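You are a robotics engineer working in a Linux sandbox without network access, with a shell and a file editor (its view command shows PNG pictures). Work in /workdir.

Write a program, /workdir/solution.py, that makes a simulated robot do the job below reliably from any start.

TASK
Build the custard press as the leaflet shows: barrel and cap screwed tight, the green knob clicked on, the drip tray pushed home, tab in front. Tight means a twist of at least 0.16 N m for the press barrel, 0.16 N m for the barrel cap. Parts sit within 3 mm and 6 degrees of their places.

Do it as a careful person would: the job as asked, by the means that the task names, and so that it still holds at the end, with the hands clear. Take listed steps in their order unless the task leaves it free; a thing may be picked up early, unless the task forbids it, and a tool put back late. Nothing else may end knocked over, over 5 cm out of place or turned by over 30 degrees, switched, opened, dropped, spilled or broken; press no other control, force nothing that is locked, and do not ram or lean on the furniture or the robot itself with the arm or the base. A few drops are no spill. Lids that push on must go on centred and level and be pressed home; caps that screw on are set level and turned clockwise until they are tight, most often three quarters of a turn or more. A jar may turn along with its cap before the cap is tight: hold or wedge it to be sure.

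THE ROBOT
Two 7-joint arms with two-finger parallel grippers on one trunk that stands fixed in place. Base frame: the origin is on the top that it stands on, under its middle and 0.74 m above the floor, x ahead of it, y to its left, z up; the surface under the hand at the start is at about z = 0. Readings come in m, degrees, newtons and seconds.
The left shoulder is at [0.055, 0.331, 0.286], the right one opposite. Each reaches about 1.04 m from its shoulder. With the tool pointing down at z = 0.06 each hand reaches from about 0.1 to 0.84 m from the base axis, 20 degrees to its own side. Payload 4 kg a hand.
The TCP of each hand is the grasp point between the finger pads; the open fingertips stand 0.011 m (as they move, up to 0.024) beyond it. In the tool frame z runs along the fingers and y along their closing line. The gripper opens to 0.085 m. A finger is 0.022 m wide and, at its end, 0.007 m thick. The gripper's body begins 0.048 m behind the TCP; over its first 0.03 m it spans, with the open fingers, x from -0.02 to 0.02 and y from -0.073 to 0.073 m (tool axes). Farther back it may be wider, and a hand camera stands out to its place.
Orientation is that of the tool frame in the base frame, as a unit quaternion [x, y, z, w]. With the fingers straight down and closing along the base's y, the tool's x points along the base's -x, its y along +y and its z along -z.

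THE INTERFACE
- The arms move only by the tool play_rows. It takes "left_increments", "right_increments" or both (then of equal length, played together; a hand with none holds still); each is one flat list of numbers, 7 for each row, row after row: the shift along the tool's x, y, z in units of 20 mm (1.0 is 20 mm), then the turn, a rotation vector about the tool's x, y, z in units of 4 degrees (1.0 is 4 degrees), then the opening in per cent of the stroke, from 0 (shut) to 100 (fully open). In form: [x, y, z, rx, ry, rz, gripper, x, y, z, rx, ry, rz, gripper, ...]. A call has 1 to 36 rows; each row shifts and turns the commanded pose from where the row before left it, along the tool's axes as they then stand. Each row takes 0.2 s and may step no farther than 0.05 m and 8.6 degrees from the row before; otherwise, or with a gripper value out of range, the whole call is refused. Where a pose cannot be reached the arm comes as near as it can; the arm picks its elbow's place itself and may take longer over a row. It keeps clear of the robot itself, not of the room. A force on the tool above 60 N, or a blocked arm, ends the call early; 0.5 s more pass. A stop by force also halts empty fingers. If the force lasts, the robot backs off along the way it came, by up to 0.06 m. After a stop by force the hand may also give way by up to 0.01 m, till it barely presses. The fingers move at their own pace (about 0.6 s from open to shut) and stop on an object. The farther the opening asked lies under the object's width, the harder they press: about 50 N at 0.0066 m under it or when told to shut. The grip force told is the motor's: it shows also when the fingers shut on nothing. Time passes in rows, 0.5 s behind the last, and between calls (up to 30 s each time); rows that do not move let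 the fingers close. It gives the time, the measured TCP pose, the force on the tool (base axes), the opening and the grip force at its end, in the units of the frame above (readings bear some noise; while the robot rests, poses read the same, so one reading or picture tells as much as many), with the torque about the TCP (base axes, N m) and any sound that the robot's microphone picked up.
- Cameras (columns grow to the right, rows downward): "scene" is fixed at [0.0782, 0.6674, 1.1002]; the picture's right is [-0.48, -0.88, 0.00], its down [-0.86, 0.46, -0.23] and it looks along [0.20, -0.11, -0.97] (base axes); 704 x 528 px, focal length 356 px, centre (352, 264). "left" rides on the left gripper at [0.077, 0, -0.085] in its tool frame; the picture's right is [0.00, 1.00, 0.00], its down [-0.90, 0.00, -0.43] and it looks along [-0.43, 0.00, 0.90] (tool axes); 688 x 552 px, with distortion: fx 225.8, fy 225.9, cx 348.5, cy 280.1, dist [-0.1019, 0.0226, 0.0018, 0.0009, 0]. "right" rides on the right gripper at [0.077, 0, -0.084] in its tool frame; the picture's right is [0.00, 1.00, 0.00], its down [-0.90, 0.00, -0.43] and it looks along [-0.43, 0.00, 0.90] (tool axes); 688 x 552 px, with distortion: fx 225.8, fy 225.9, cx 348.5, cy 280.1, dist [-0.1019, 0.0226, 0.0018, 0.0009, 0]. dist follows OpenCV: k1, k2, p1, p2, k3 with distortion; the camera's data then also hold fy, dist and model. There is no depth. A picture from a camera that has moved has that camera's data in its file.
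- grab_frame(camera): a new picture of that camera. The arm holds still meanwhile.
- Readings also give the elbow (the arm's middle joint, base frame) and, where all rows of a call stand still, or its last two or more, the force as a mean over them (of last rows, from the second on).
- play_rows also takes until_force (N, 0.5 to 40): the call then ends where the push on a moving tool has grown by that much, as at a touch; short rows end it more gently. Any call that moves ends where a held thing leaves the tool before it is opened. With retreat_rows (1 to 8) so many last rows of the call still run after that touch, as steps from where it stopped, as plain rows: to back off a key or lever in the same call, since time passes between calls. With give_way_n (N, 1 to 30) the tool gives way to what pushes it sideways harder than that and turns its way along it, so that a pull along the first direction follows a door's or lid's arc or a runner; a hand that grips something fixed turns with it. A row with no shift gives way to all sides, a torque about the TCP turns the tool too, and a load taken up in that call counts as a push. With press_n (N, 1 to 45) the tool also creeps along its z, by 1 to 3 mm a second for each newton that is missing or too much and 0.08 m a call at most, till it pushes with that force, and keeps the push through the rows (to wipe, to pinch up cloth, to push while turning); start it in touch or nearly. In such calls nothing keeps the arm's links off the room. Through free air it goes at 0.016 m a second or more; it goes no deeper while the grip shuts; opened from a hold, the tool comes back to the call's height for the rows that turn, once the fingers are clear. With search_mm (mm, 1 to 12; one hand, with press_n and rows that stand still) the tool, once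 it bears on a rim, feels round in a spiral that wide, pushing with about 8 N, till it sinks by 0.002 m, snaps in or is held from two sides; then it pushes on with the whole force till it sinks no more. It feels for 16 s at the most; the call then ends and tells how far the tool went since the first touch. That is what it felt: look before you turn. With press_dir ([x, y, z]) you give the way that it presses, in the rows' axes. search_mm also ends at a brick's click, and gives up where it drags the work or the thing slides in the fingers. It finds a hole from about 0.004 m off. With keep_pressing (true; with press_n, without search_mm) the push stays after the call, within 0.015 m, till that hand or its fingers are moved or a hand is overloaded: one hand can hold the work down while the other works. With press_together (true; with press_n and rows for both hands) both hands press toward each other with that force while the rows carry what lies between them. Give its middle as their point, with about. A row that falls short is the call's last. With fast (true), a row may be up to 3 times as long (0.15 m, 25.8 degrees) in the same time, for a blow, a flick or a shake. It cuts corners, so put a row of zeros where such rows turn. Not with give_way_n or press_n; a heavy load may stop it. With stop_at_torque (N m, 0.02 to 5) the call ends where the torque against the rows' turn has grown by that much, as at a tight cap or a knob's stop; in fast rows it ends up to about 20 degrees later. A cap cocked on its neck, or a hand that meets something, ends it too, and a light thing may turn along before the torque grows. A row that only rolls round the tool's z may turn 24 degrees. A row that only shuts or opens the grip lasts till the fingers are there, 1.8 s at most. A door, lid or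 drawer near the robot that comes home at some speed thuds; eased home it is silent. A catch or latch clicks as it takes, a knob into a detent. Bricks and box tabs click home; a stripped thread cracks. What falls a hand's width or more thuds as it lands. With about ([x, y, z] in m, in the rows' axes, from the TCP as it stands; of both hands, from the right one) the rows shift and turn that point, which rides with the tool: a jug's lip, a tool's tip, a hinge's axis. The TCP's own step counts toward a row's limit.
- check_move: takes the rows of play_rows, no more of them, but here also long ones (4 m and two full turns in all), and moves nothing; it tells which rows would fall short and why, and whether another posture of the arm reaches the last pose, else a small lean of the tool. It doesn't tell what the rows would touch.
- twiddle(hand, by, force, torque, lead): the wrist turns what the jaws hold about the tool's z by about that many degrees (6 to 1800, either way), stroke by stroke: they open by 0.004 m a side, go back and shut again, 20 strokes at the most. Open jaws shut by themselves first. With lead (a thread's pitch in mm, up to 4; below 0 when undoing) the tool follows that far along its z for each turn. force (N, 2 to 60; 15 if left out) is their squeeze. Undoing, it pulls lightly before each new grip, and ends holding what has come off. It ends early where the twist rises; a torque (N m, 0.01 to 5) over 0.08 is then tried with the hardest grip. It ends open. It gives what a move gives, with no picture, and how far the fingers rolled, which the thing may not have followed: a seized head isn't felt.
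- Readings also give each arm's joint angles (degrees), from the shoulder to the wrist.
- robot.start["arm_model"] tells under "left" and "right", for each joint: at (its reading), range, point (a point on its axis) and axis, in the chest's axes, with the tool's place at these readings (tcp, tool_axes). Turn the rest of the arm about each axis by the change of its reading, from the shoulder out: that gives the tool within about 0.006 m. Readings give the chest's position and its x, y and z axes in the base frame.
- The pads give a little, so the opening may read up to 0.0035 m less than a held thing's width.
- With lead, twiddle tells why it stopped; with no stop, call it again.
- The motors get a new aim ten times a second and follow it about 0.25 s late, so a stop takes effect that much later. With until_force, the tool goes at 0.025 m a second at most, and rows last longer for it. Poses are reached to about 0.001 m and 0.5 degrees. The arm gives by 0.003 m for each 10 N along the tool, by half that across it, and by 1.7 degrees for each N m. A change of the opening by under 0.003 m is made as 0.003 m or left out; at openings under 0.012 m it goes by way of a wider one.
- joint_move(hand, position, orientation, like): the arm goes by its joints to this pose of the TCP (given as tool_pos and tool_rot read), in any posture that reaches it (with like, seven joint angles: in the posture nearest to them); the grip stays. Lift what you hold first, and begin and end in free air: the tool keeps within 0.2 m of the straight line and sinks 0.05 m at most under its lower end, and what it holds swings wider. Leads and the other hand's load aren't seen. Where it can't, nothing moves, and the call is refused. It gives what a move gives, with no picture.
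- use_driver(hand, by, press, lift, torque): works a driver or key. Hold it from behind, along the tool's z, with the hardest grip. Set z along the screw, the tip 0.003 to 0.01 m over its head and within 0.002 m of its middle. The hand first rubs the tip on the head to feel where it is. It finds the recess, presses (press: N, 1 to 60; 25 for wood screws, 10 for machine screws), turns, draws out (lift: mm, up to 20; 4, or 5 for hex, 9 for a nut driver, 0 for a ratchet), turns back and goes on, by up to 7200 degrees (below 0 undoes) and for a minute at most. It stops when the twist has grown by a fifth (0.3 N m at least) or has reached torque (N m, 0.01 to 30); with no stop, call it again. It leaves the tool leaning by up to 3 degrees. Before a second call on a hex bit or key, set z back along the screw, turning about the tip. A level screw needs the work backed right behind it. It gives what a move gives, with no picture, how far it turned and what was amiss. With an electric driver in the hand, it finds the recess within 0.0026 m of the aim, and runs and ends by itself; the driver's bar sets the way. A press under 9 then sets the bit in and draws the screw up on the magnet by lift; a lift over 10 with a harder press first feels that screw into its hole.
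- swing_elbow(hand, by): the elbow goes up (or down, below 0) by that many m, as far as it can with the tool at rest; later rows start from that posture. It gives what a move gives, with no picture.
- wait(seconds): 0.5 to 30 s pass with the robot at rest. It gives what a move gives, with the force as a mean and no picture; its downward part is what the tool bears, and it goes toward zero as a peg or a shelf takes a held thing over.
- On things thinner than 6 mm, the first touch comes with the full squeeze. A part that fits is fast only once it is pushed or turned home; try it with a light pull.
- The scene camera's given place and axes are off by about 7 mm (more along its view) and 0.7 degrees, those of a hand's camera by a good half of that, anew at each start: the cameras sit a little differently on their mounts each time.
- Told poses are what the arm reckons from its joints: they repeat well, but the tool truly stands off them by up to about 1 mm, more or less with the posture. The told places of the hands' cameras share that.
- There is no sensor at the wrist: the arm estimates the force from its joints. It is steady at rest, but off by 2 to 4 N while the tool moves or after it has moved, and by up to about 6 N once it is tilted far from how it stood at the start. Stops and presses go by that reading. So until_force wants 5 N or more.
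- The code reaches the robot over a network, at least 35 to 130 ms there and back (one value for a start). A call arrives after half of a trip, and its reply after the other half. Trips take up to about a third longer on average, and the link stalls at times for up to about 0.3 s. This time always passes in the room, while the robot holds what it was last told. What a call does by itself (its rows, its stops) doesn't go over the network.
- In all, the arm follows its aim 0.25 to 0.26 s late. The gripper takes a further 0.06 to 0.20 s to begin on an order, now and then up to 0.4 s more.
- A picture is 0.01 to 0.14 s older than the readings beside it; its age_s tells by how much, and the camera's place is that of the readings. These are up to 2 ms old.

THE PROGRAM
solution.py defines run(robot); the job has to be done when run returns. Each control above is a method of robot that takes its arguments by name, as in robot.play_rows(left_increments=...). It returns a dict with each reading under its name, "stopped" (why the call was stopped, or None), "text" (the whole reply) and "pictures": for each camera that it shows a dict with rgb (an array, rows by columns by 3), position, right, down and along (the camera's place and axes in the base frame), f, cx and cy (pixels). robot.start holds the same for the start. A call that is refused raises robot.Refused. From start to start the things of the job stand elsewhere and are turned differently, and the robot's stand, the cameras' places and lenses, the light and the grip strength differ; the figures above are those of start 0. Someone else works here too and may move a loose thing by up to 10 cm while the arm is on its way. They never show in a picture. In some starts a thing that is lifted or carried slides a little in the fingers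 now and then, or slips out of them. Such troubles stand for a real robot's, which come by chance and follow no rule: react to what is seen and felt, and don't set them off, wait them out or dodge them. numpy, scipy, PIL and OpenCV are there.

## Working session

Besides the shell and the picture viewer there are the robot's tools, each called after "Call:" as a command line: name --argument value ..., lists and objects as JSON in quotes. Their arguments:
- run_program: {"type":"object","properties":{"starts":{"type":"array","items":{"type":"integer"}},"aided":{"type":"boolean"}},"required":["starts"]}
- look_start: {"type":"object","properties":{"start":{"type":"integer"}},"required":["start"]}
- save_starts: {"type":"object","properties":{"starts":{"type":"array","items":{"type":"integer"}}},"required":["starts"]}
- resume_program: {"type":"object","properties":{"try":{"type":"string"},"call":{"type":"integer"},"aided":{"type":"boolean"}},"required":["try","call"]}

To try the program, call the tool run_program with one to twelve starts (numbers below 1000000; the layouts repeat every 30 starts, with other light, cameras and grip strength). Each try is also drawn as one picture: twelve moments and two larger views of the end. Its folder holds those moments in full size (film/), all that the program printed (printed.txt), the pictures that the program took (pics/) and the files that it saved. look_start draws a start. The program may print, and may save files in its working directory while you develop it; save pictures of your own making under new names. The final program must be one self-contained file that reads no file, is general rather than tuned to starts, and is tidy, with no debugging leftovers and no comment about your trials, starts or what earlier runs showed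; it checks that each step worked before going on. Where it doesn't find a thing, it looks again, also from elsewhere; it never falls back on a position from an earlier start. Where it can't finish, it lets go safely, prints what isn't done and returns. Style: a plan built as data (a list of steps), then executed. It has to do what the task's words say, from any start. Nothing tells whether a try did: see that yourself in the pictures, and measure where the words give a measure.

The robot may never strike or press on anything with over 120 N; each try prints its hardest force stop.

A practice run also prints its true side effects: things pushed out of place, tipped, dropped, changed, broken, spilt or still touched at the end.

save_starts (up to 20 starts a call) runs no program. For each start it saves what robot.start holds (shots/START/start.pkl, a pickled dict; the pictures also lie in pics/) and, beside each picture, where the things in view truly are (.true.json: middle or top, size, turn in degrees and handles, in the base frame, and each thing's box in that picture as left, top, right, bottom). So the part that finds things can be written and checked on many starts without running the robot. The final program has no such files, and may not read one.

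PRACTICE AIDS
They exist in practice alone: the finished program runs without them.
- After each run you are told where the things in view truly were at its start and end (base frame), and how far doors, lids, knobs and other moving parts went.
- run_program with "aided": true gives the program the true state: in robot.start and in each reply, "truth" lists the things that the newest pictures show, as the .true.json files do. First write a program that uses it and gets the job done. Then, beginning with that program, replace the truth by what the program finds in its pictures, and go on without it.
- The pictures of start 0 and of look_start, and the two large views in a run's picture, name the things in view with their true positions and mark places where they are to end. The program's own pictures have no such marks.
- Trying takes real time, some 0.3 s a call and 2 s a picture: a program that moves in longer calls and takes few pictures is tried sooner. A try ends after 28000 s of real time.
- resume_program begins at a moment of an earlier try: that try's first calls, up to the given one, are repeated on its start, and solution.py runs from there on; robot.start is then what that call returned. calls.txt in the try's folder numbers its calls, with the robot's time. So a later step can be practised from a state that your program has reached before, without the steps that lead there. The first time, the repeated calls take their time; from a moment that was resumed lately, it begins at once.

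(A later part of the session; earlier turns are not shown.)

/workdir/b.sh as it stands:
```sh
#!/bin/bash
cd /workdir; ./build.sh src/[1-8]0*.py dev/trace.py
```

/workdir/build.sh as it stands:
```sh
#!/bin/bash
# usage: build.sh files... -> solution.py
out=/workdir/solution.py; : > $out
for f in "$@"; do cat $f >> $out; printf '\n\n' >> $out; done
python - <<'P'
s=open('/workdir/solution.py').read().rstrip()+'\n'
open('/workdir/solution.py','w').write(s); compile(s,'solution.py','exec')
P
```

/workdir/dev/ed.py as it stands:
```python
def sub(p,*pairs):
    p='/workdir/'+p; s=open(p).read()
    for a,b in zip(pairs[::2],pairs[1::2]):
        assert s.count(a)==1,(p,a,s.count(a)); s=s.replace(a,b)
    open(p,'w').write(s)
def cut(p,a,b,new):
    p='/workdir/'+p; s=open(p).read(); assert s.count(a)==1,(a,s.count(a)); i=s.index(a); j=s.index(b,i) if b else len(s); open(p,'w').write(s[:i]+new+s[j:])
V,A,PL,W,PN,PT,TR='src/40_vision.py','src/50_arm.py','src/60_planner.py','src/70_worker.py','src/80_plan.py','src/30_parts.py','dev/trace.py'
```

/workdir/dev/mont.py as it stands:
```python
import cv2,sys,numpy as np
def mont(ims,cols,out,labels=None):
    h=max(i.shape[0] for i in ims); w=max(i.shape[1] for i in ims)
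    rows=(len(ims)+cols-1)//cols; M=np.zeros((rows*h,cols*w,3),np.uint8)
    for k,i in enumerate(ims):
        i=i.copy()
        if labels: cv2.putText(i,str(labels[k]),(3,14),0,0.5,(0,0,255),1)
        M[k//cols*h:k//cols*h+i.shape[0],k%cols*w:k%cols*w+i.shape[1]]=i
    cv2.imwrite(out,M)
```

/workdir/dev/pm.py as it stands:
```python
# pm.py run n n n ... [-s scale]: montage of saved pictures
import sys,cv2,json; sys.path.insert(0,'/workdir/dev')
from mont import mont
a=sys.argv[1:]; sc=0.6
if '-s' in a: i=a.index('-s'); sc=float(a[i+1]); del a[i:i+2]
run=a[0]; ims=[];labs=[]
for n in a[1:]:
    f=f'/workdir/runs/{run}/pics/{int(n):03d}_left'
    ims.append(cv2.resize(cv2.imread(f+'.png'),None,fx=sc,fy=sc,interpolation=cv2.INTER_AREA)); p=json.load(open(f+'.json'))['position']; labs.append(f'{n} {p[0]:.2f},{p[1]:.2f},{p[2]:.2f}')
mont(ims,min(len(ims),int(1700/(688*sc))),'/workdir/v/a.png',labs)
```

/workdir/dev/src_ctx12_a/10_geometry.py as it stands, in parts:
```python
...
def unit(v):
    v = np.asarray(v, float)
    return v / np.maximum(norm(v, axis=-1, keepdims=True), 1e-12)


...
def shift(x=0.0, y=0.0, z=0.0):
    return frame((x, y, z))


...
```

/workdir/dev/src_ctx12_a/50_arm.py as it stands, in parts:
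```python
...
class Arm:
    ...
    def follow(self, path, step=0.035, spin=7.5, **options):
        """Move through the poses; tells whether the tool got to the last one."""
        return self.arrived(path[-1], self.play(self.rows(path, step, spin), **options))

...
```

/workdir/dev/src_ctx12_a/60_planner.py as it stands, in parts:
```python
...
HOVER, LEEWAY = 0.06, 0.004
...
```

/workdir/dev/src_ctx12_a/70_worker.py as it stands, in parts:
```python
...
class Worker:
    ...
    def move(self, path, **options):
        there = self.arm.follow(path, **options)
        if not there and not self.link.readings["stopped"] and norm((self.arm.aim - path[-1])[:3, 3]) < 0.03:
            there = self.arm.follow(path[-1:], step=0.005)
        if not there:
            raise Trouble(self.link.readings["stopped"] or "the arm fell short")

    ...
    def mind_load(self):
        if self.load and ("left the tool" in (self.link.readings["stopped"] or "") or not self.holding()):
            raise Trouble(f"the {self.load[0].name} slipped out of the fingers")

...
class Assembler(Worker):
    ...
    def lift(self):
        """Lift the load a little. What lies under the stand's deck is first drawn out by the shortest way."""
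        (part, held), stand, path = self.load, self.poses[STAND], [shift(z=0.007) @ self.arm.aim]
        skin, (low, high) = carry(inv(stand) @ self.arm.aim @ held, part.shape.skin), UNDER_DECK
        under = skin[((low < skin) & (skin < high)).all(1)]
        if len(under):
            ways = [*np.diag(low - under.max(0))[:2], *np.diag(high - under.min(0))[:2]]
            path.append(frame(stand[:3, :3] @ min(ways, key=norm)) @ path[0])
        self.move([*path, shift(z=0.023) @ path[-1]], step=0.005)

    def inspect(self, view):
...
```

View /workdir/v/a.png

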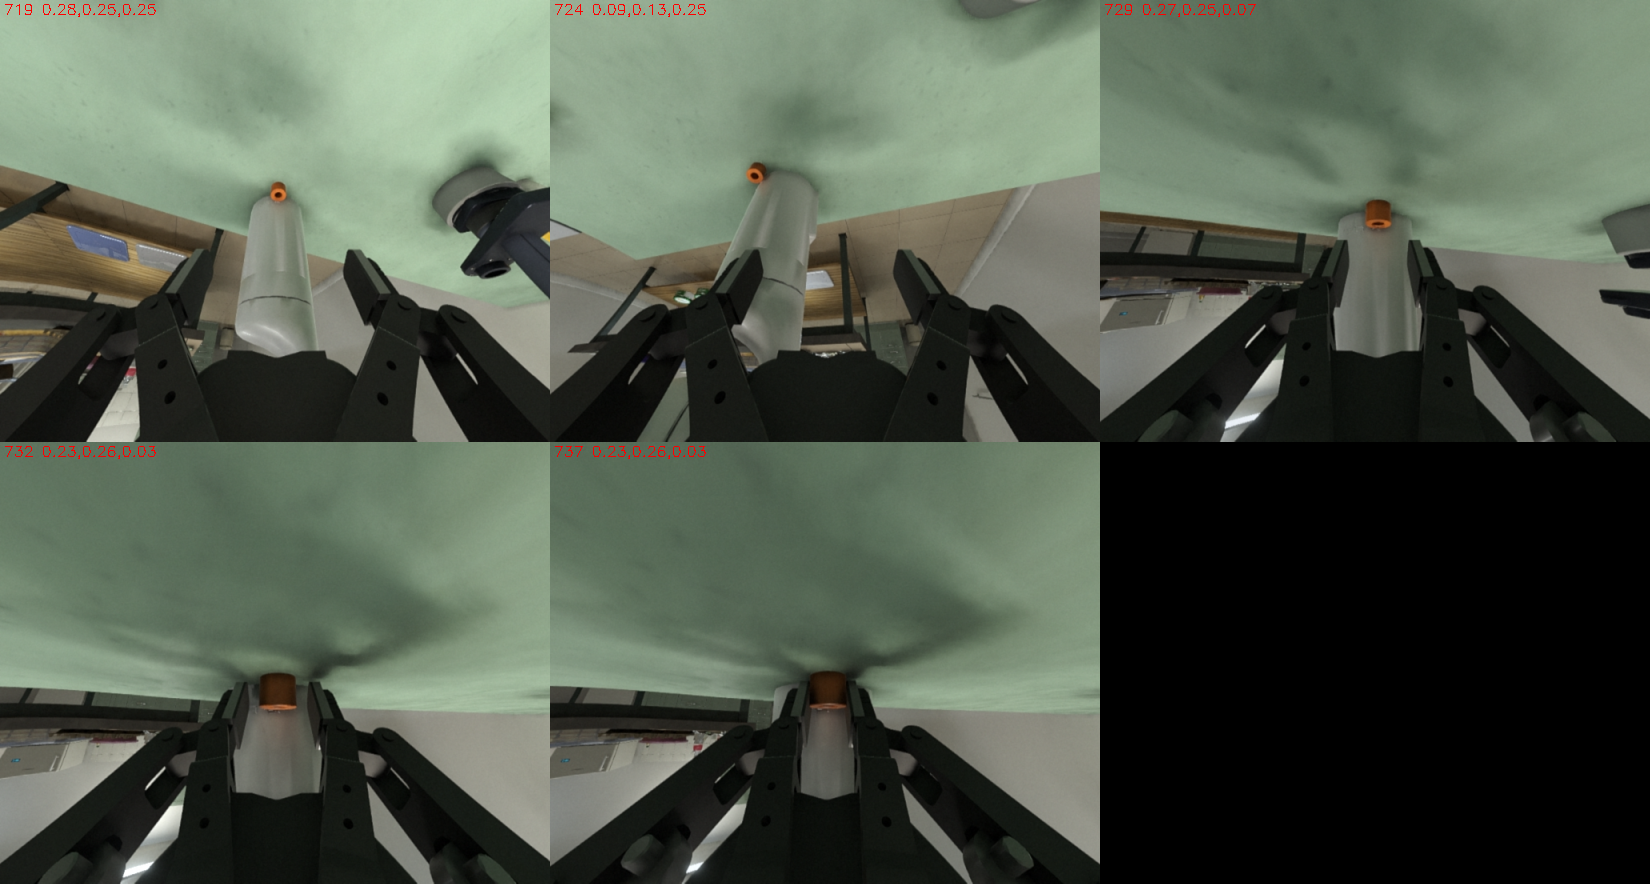

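```bash
cd /workdir; cat > dev/x10.py <<'E'
def run(robot):
    def show(t, r): print(t, [l for l in r['text'].split('\n') if l and not l.startswith(('right', 'chest'))])
    r = robot.start; print(r['left_tool_pos'], r['left_joint angles'], r['left_gripper_width'])
    R = Rotation.from_quat(r['left_tool_rot']).as_matrix(); p = np.array(r['left_tool_pos'])
    out = unit((p - [0.06, 0.33, 0]) * [1, 1, 0])
    def rows(v, n): return [*(R.T @ v / n / 0.02).tolist(), 0, 0, 0, 0] * n
    for name, v in dict(up=0.03 * Z, back=-0.03 * R[:, 2], out=0.03 * out).items():
        show(name, robot.check_move(left_increments=rows(v, 6)))
    show('up', robot.play_rows(left_increments=rows(0.03 * Z, 6)))
    show('back', robot.play_rows(left_increments=rows(-0.03 * R[:, 2], 6)))
    show('up', robot.play_rows(left_increments=rows(0.03 * Z, 6)))
E
./build.sh src/[1-8]0*.py dev/x10.py
```

```text
(no output)
```

Call:
resume_program --try "043_start173" --call 539

```text
start 173: the program ran to its end; ended at 1061 s after 6 calls; force stops 0; side effects: cp collar is still touched; picture: runs/044_start173/film.png
truly, at the start (base frame, m): press stand middle [0.439, 0.132, 0.037], turned -139.0 degrees; steel nozzle middle [0.253, 0.363, 0.018], turned -116.0 degrees; blue nozzle middle [0.369, 0.264, 0.018], turned 79.0 degrees; seal ring middle [0.46, 0.41, 0.046], turned 45.0 degrees; press piston middle [0.211, 0.224, 0.062], turned 14.0 degrees; portion collar middle [0.147, 0.253, 0.01], turned 123.0 degrees; drip tray middle [0.26, 0.095, 0.018], turned -140.0 degrees; press barrel middle [0.062, 0.118, 0.028], turned 29.0 degrees; barrel cap middle [0.551, 0.291, 0.009], turned 40.0 degrees; palm knob middle [0.583, 0.382, 0.016], turned -51.0 degrees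; fried spring roll middle [0.591, 0.668, 0.012], turned -51.0 degrees; nozzle holder middle [0.46, 0.41, 0.023], turned -135.0 degrees; custard press leaflet middle [0.615, 0.026, 0.133], turned -134.0 degrees; small cracker sandwich middle [0.672, 0.587, 0.011], turned -130.0 degrees; custard pot middle [0.739, 0.52, 0.015], turned -135.0 degrees; pink snack box right inner wall middle [0.709, 0.705, 0.001], turned to 0.0 degrees (shut 90.0, open 0.0)
truly, at the end (base frame, m): portion collar middle [0.134, 0.3, 0.064], turned -166.0 degrees; palm knob middle [0.583, 0.382, 0.016], turned -51.0 degrees; brown egg middle [-0.072, -0.233, 0.036], turned 45.0 degrees; brown egg middle [-0.12, -0.281, 0.036], turned 45.0 degrees; brown egg middle [-0.12, -0.185, 0.036], turned 45.0 degrees; brown egg middle [-0.168, -0.233, 0.036], turned 45.0 degrees; nozzle holder middle [0.46, 0.408, 0.023], turned -135.0 degrees; egg holder middle [-0.12, -0.233, 0.011], turned -135.0 degrees; long sleeve middle [-0.06, -0.138, 0.03], turned 45.0 degrees; lifting knob middle [0.0, -0.17, 0.018], turned 45.0 degrees; short sleeve middle [-0.016, -0.093, 0.015], turned 45.0 degrees
truly, parts that move: pink snack box right inner wall turns from 90 (shut) to 0 (open) degrees: 0 at the start, 0 to 0 on the way, 0 at the end; pink snack box right wall top turns from 90 (shut) to 0 (open) degrees: 0 at the start, 0 to 0 on the way, 0 at the end
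[0.1238, 0.3047, 0.0253] [19.9, 50.0, -0.4, 136.3, 0.3, 38.7, -0.5] 0.024
up ["left hand would fall short: row 2, 3, 4, 5, 6 (row 2: the arm would meet the robot's body; short by 0.005 m and 0.0 degrees; no clear posture reaches the last pose from here)"]
back ['every row is in reach']
out ['every row is in reach']
up ['time: 1057.6', 'left_tool_pos: [0.1238, 0.3046, 0.0287]', 'left_tool_rot: [0.91, -0.161, -0.377, -0.067]', 'left_ft_force: [-2.2, -1.0, -2.7]', 'left_moment: [0.28, 0.17, 0.01]', 'left_gripper_width: 0.024', 'left_grasp_force: 41.2', 'left_joint angles: [19.9, 49.3, -0.4, 136.4, 0.3, 39.3, -0.5]', 'left_elbow: [0.3621, 0.226, 0.5601]', "left hand out of reach, approached as far as the arm can: row 2 (row 2: the arm would meet the robot's body; short by 0.005 m and 0.0 degrees)", "left joints allow a turn about the tool's z of: [10.0, 0.0]"]
back ['time: 1059.4', 'left_tool_pos: [0.1431, 0.2967, 0.05]', 'left_tool_rot: [0.91, -0.162, -0.377, -0.067]', 'left_ft_force: [-1.4, -0.4, -3.1]', 'left_moment: [0.07, 0.52, -0.07]', 'left_gripper_width: 0.024', 'left_grasp_force: 40.3', 'left_joint angles: [20.0, 45.1, -0.6, 133.0, 0.2, 47.0, -0.6]', 'left_elbow: [0.342, 0.233, 0.5831]', "left joints allow a turn about the tool's z of: [280.0, -280.0]"]
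up ['time: 1061.2', 'left_tool_pos: [0.1435, 0.2968, 0.0795]', 'left_tool_rot: [0.91, -0.161, -0.377, -0.067]', 'left_ft_force: [-2.3, -0.1, -1.8]', 'left_moment: [0.01, 0.13, -0.01]', 'left_gripper_width: 0.024', 'left_grasp_force: 40.5', 'left_joint angles: [19.8, 39.6, -0.7, 133.0, 0.2, 52.4, -0.7]', 'left_elbow: [0.3139, 0.2441, 0.61]', "left joints allow a turn about the tool's z of: [290.0, -280.0]"]
```

```bash
cd /workdir; cp dev/final_043.py solution.py
```

```text
(no output)
```

View /workdir/runs/043_start170/film.png

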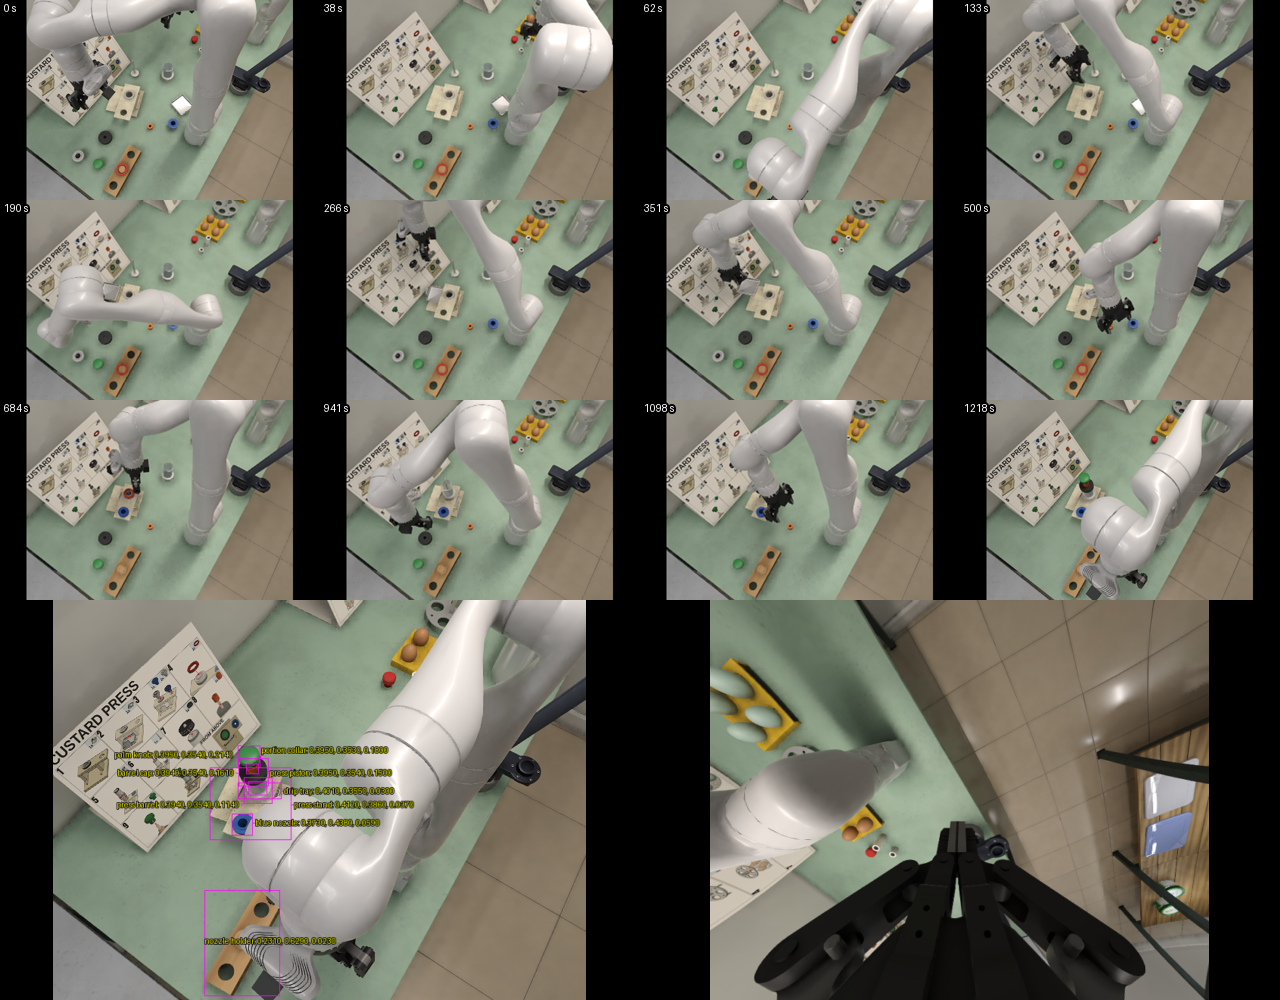

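```bash
cd /workdir; for s in 170 175 151 155; do echo == $s; grep -nE "wait|twiddle" runs/043_start$s/calls.txt | cut -d: -f2 | tr '\n' ';'; echo; done; sed -n '60,175p' runs/043_start170/calls.txt | awk '{printf "%s:%s:%s ", $1,int($2),substr($4,1,1)}'; echo; ls runs/043_start170/pics | grep png | tr '\n' ' ' | sed 's/_left.png//g'
```

```text
== 170
107 186.4 s wait;155 250.8 s wait;252 427.7 s wait;476 802.8 s twiddle;477 829.0 s twiddle;478 841.1 s twiddle;567 1042.6 s twiddle;568 1066.5 s twiddle;569 1078.3 s twiddle;
== 175
367 562.0 s wait;452 785.0 s twiddle;453 809.6 s twiddle;454 821.7 s twiddle;545 1022.5 s twiddle;546 1046.0 s twiddle;547 1057.8 s twiddle;
== 151
356 604.6 s twiddle;357 643.5 s twiddle;358 655.9 s twiddle;449 844.0 s twiddle;450 881.9 s twiddle;451 893.7 s twiddle;
== 155
342 601.5 s twiddle;343 638.8 s twiddle;344 650.9 s twiddle;450 872.6 s twiddle;451 910.3 s twiddle;452 922.1 s twiddle;
60:96:j 61:97:p 62:97:g 63:98:p 64:101:j 65:102:p 66:102:g 67:133:p 68:134:j 69:136:j 70:137:p 71:137:g 72:138:p 73:139:j 74:141:j 75:142:p 76:142:g 77:146:p 78:148:j 79:150:p 80:150:g 81:151:p 82:154:p 83:154:g 84:155:p 85:156:p 86:156:p 87:157:p 88:157:g 89:159:p 90:159:g 91:162:p 92:164:j 93:166:j 94:169:j 95:171:j 96:172:p 97:172:g 98:174:p 99:176:j 100:176:p 101:176:g 102:179:p 103:179:g 104:181:p 105:182:p 106:184:p 107:186:w 108:187:p 109:189:p 110:191:p 111:193:j 112:195:j 113:197:j 114:198:p 115:198:g 116:199:p 117:200:p 118:203:p 119:204:p 120:206:j 121:208:j 122:209:p 123:209:g 124:210:p 125:212:j 126:213:p 127:213:g 128:218:p 129:220:j 130:222:p 131:222:g 132:223:p 133:226:p 134:226:g 135:227:p 136:227:p 137:228:p 138:229:p 139:229:g 140:231:p 141:231:g 142:234:p 143:236:j 144:238:j 145:240:p 146:240:g 147:242:p 148:242:g 149:243:p 150:244:p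 151:245:p 152:246:p 153:247:p 154:248:p 155:250:w 156:251:p 157:252:p 158:253:p 159:255:p 160:257:p 161:258:p 162:259:j 163:260:p 164:260:g 165:261:p 166:264:j 167:265:p 168:265:g 169:297:p 170:300:j 171:301:p 172:304:p 173:311:p 174:313:p 175:314:p 
000 000_right.png 000_scene.png 012 017 021 026 031 035 041 047 053 059 064 069 076 081 087 093 098 101 106 109 117 121 124 137 146 151 155 159 164 166 172 174 191 196 208 212 217 220 225 227 232 234 248 256 260 265 269 273 276 282 284 293 297 303 306 311 313 317 320 332 336 341 346 350 353 358 361 366 375 380 384 387 392 394 399 402 413 417 422 427 431 434 440 442 447 449 482 486 490 494 498 501 506 509 513 515 531 535 539 543 547 550 555 557 561 564 576 580 585 589 594 597 602 604 608 610 625 629 634 638 642 645 650 652 656 658 669 673 678 682 686 689 694 696 701 703 717 721 
```

```bash
cd /workdir; python dev/pm.py 043_start170 117 121 124 137 159 164 166 172 174 191 196 208 212 217 220 225 -s 0.6
```

```text
(no output)
```

View /workdir/v/a.png

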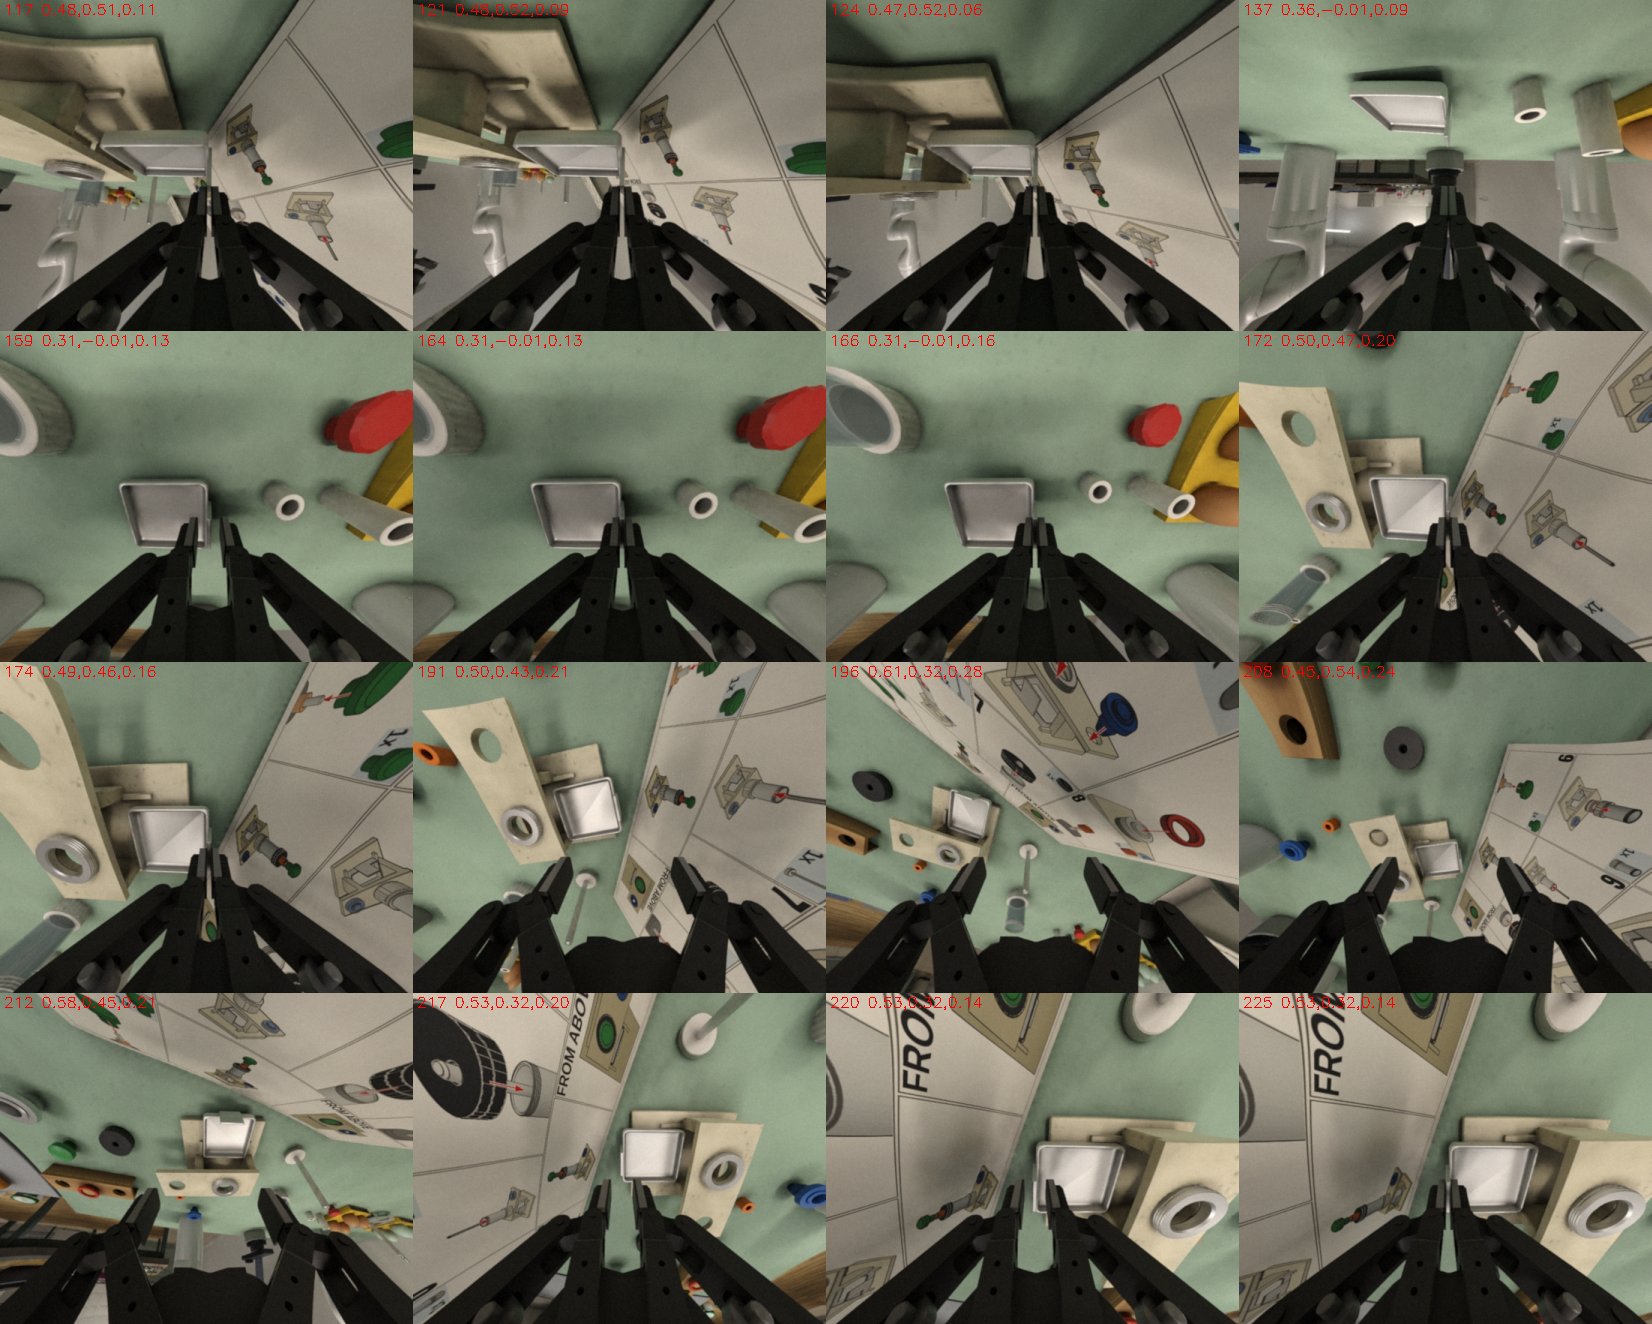

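```bash
cd /workdir; python - <<'E'
exec(open('dev/ed.py').read())
sub(W,'''        """Lift the load a little. What lies under the stand's deck is first drawn out by the shortest way."""
''','''        """Lift the load a little. What lies under the stand's deck is first drawn out by the shortest way.

        Where the arm cannot go straight up, as beside its own base, it leaves the way it came.
        """
''','''        self.move([*path, shift(z=0.023) @ path[-1]], step=0.005)
''','''        if not self.arm.follow([*path, shift(z=0.023) @ path[-1]], step=0.005):
            self.mind_load()
            self.move([self.arm.aim @ shift(z=-HOVER)], step=0.005)
''')
E
./b.sh
```

```text
(no output)
```

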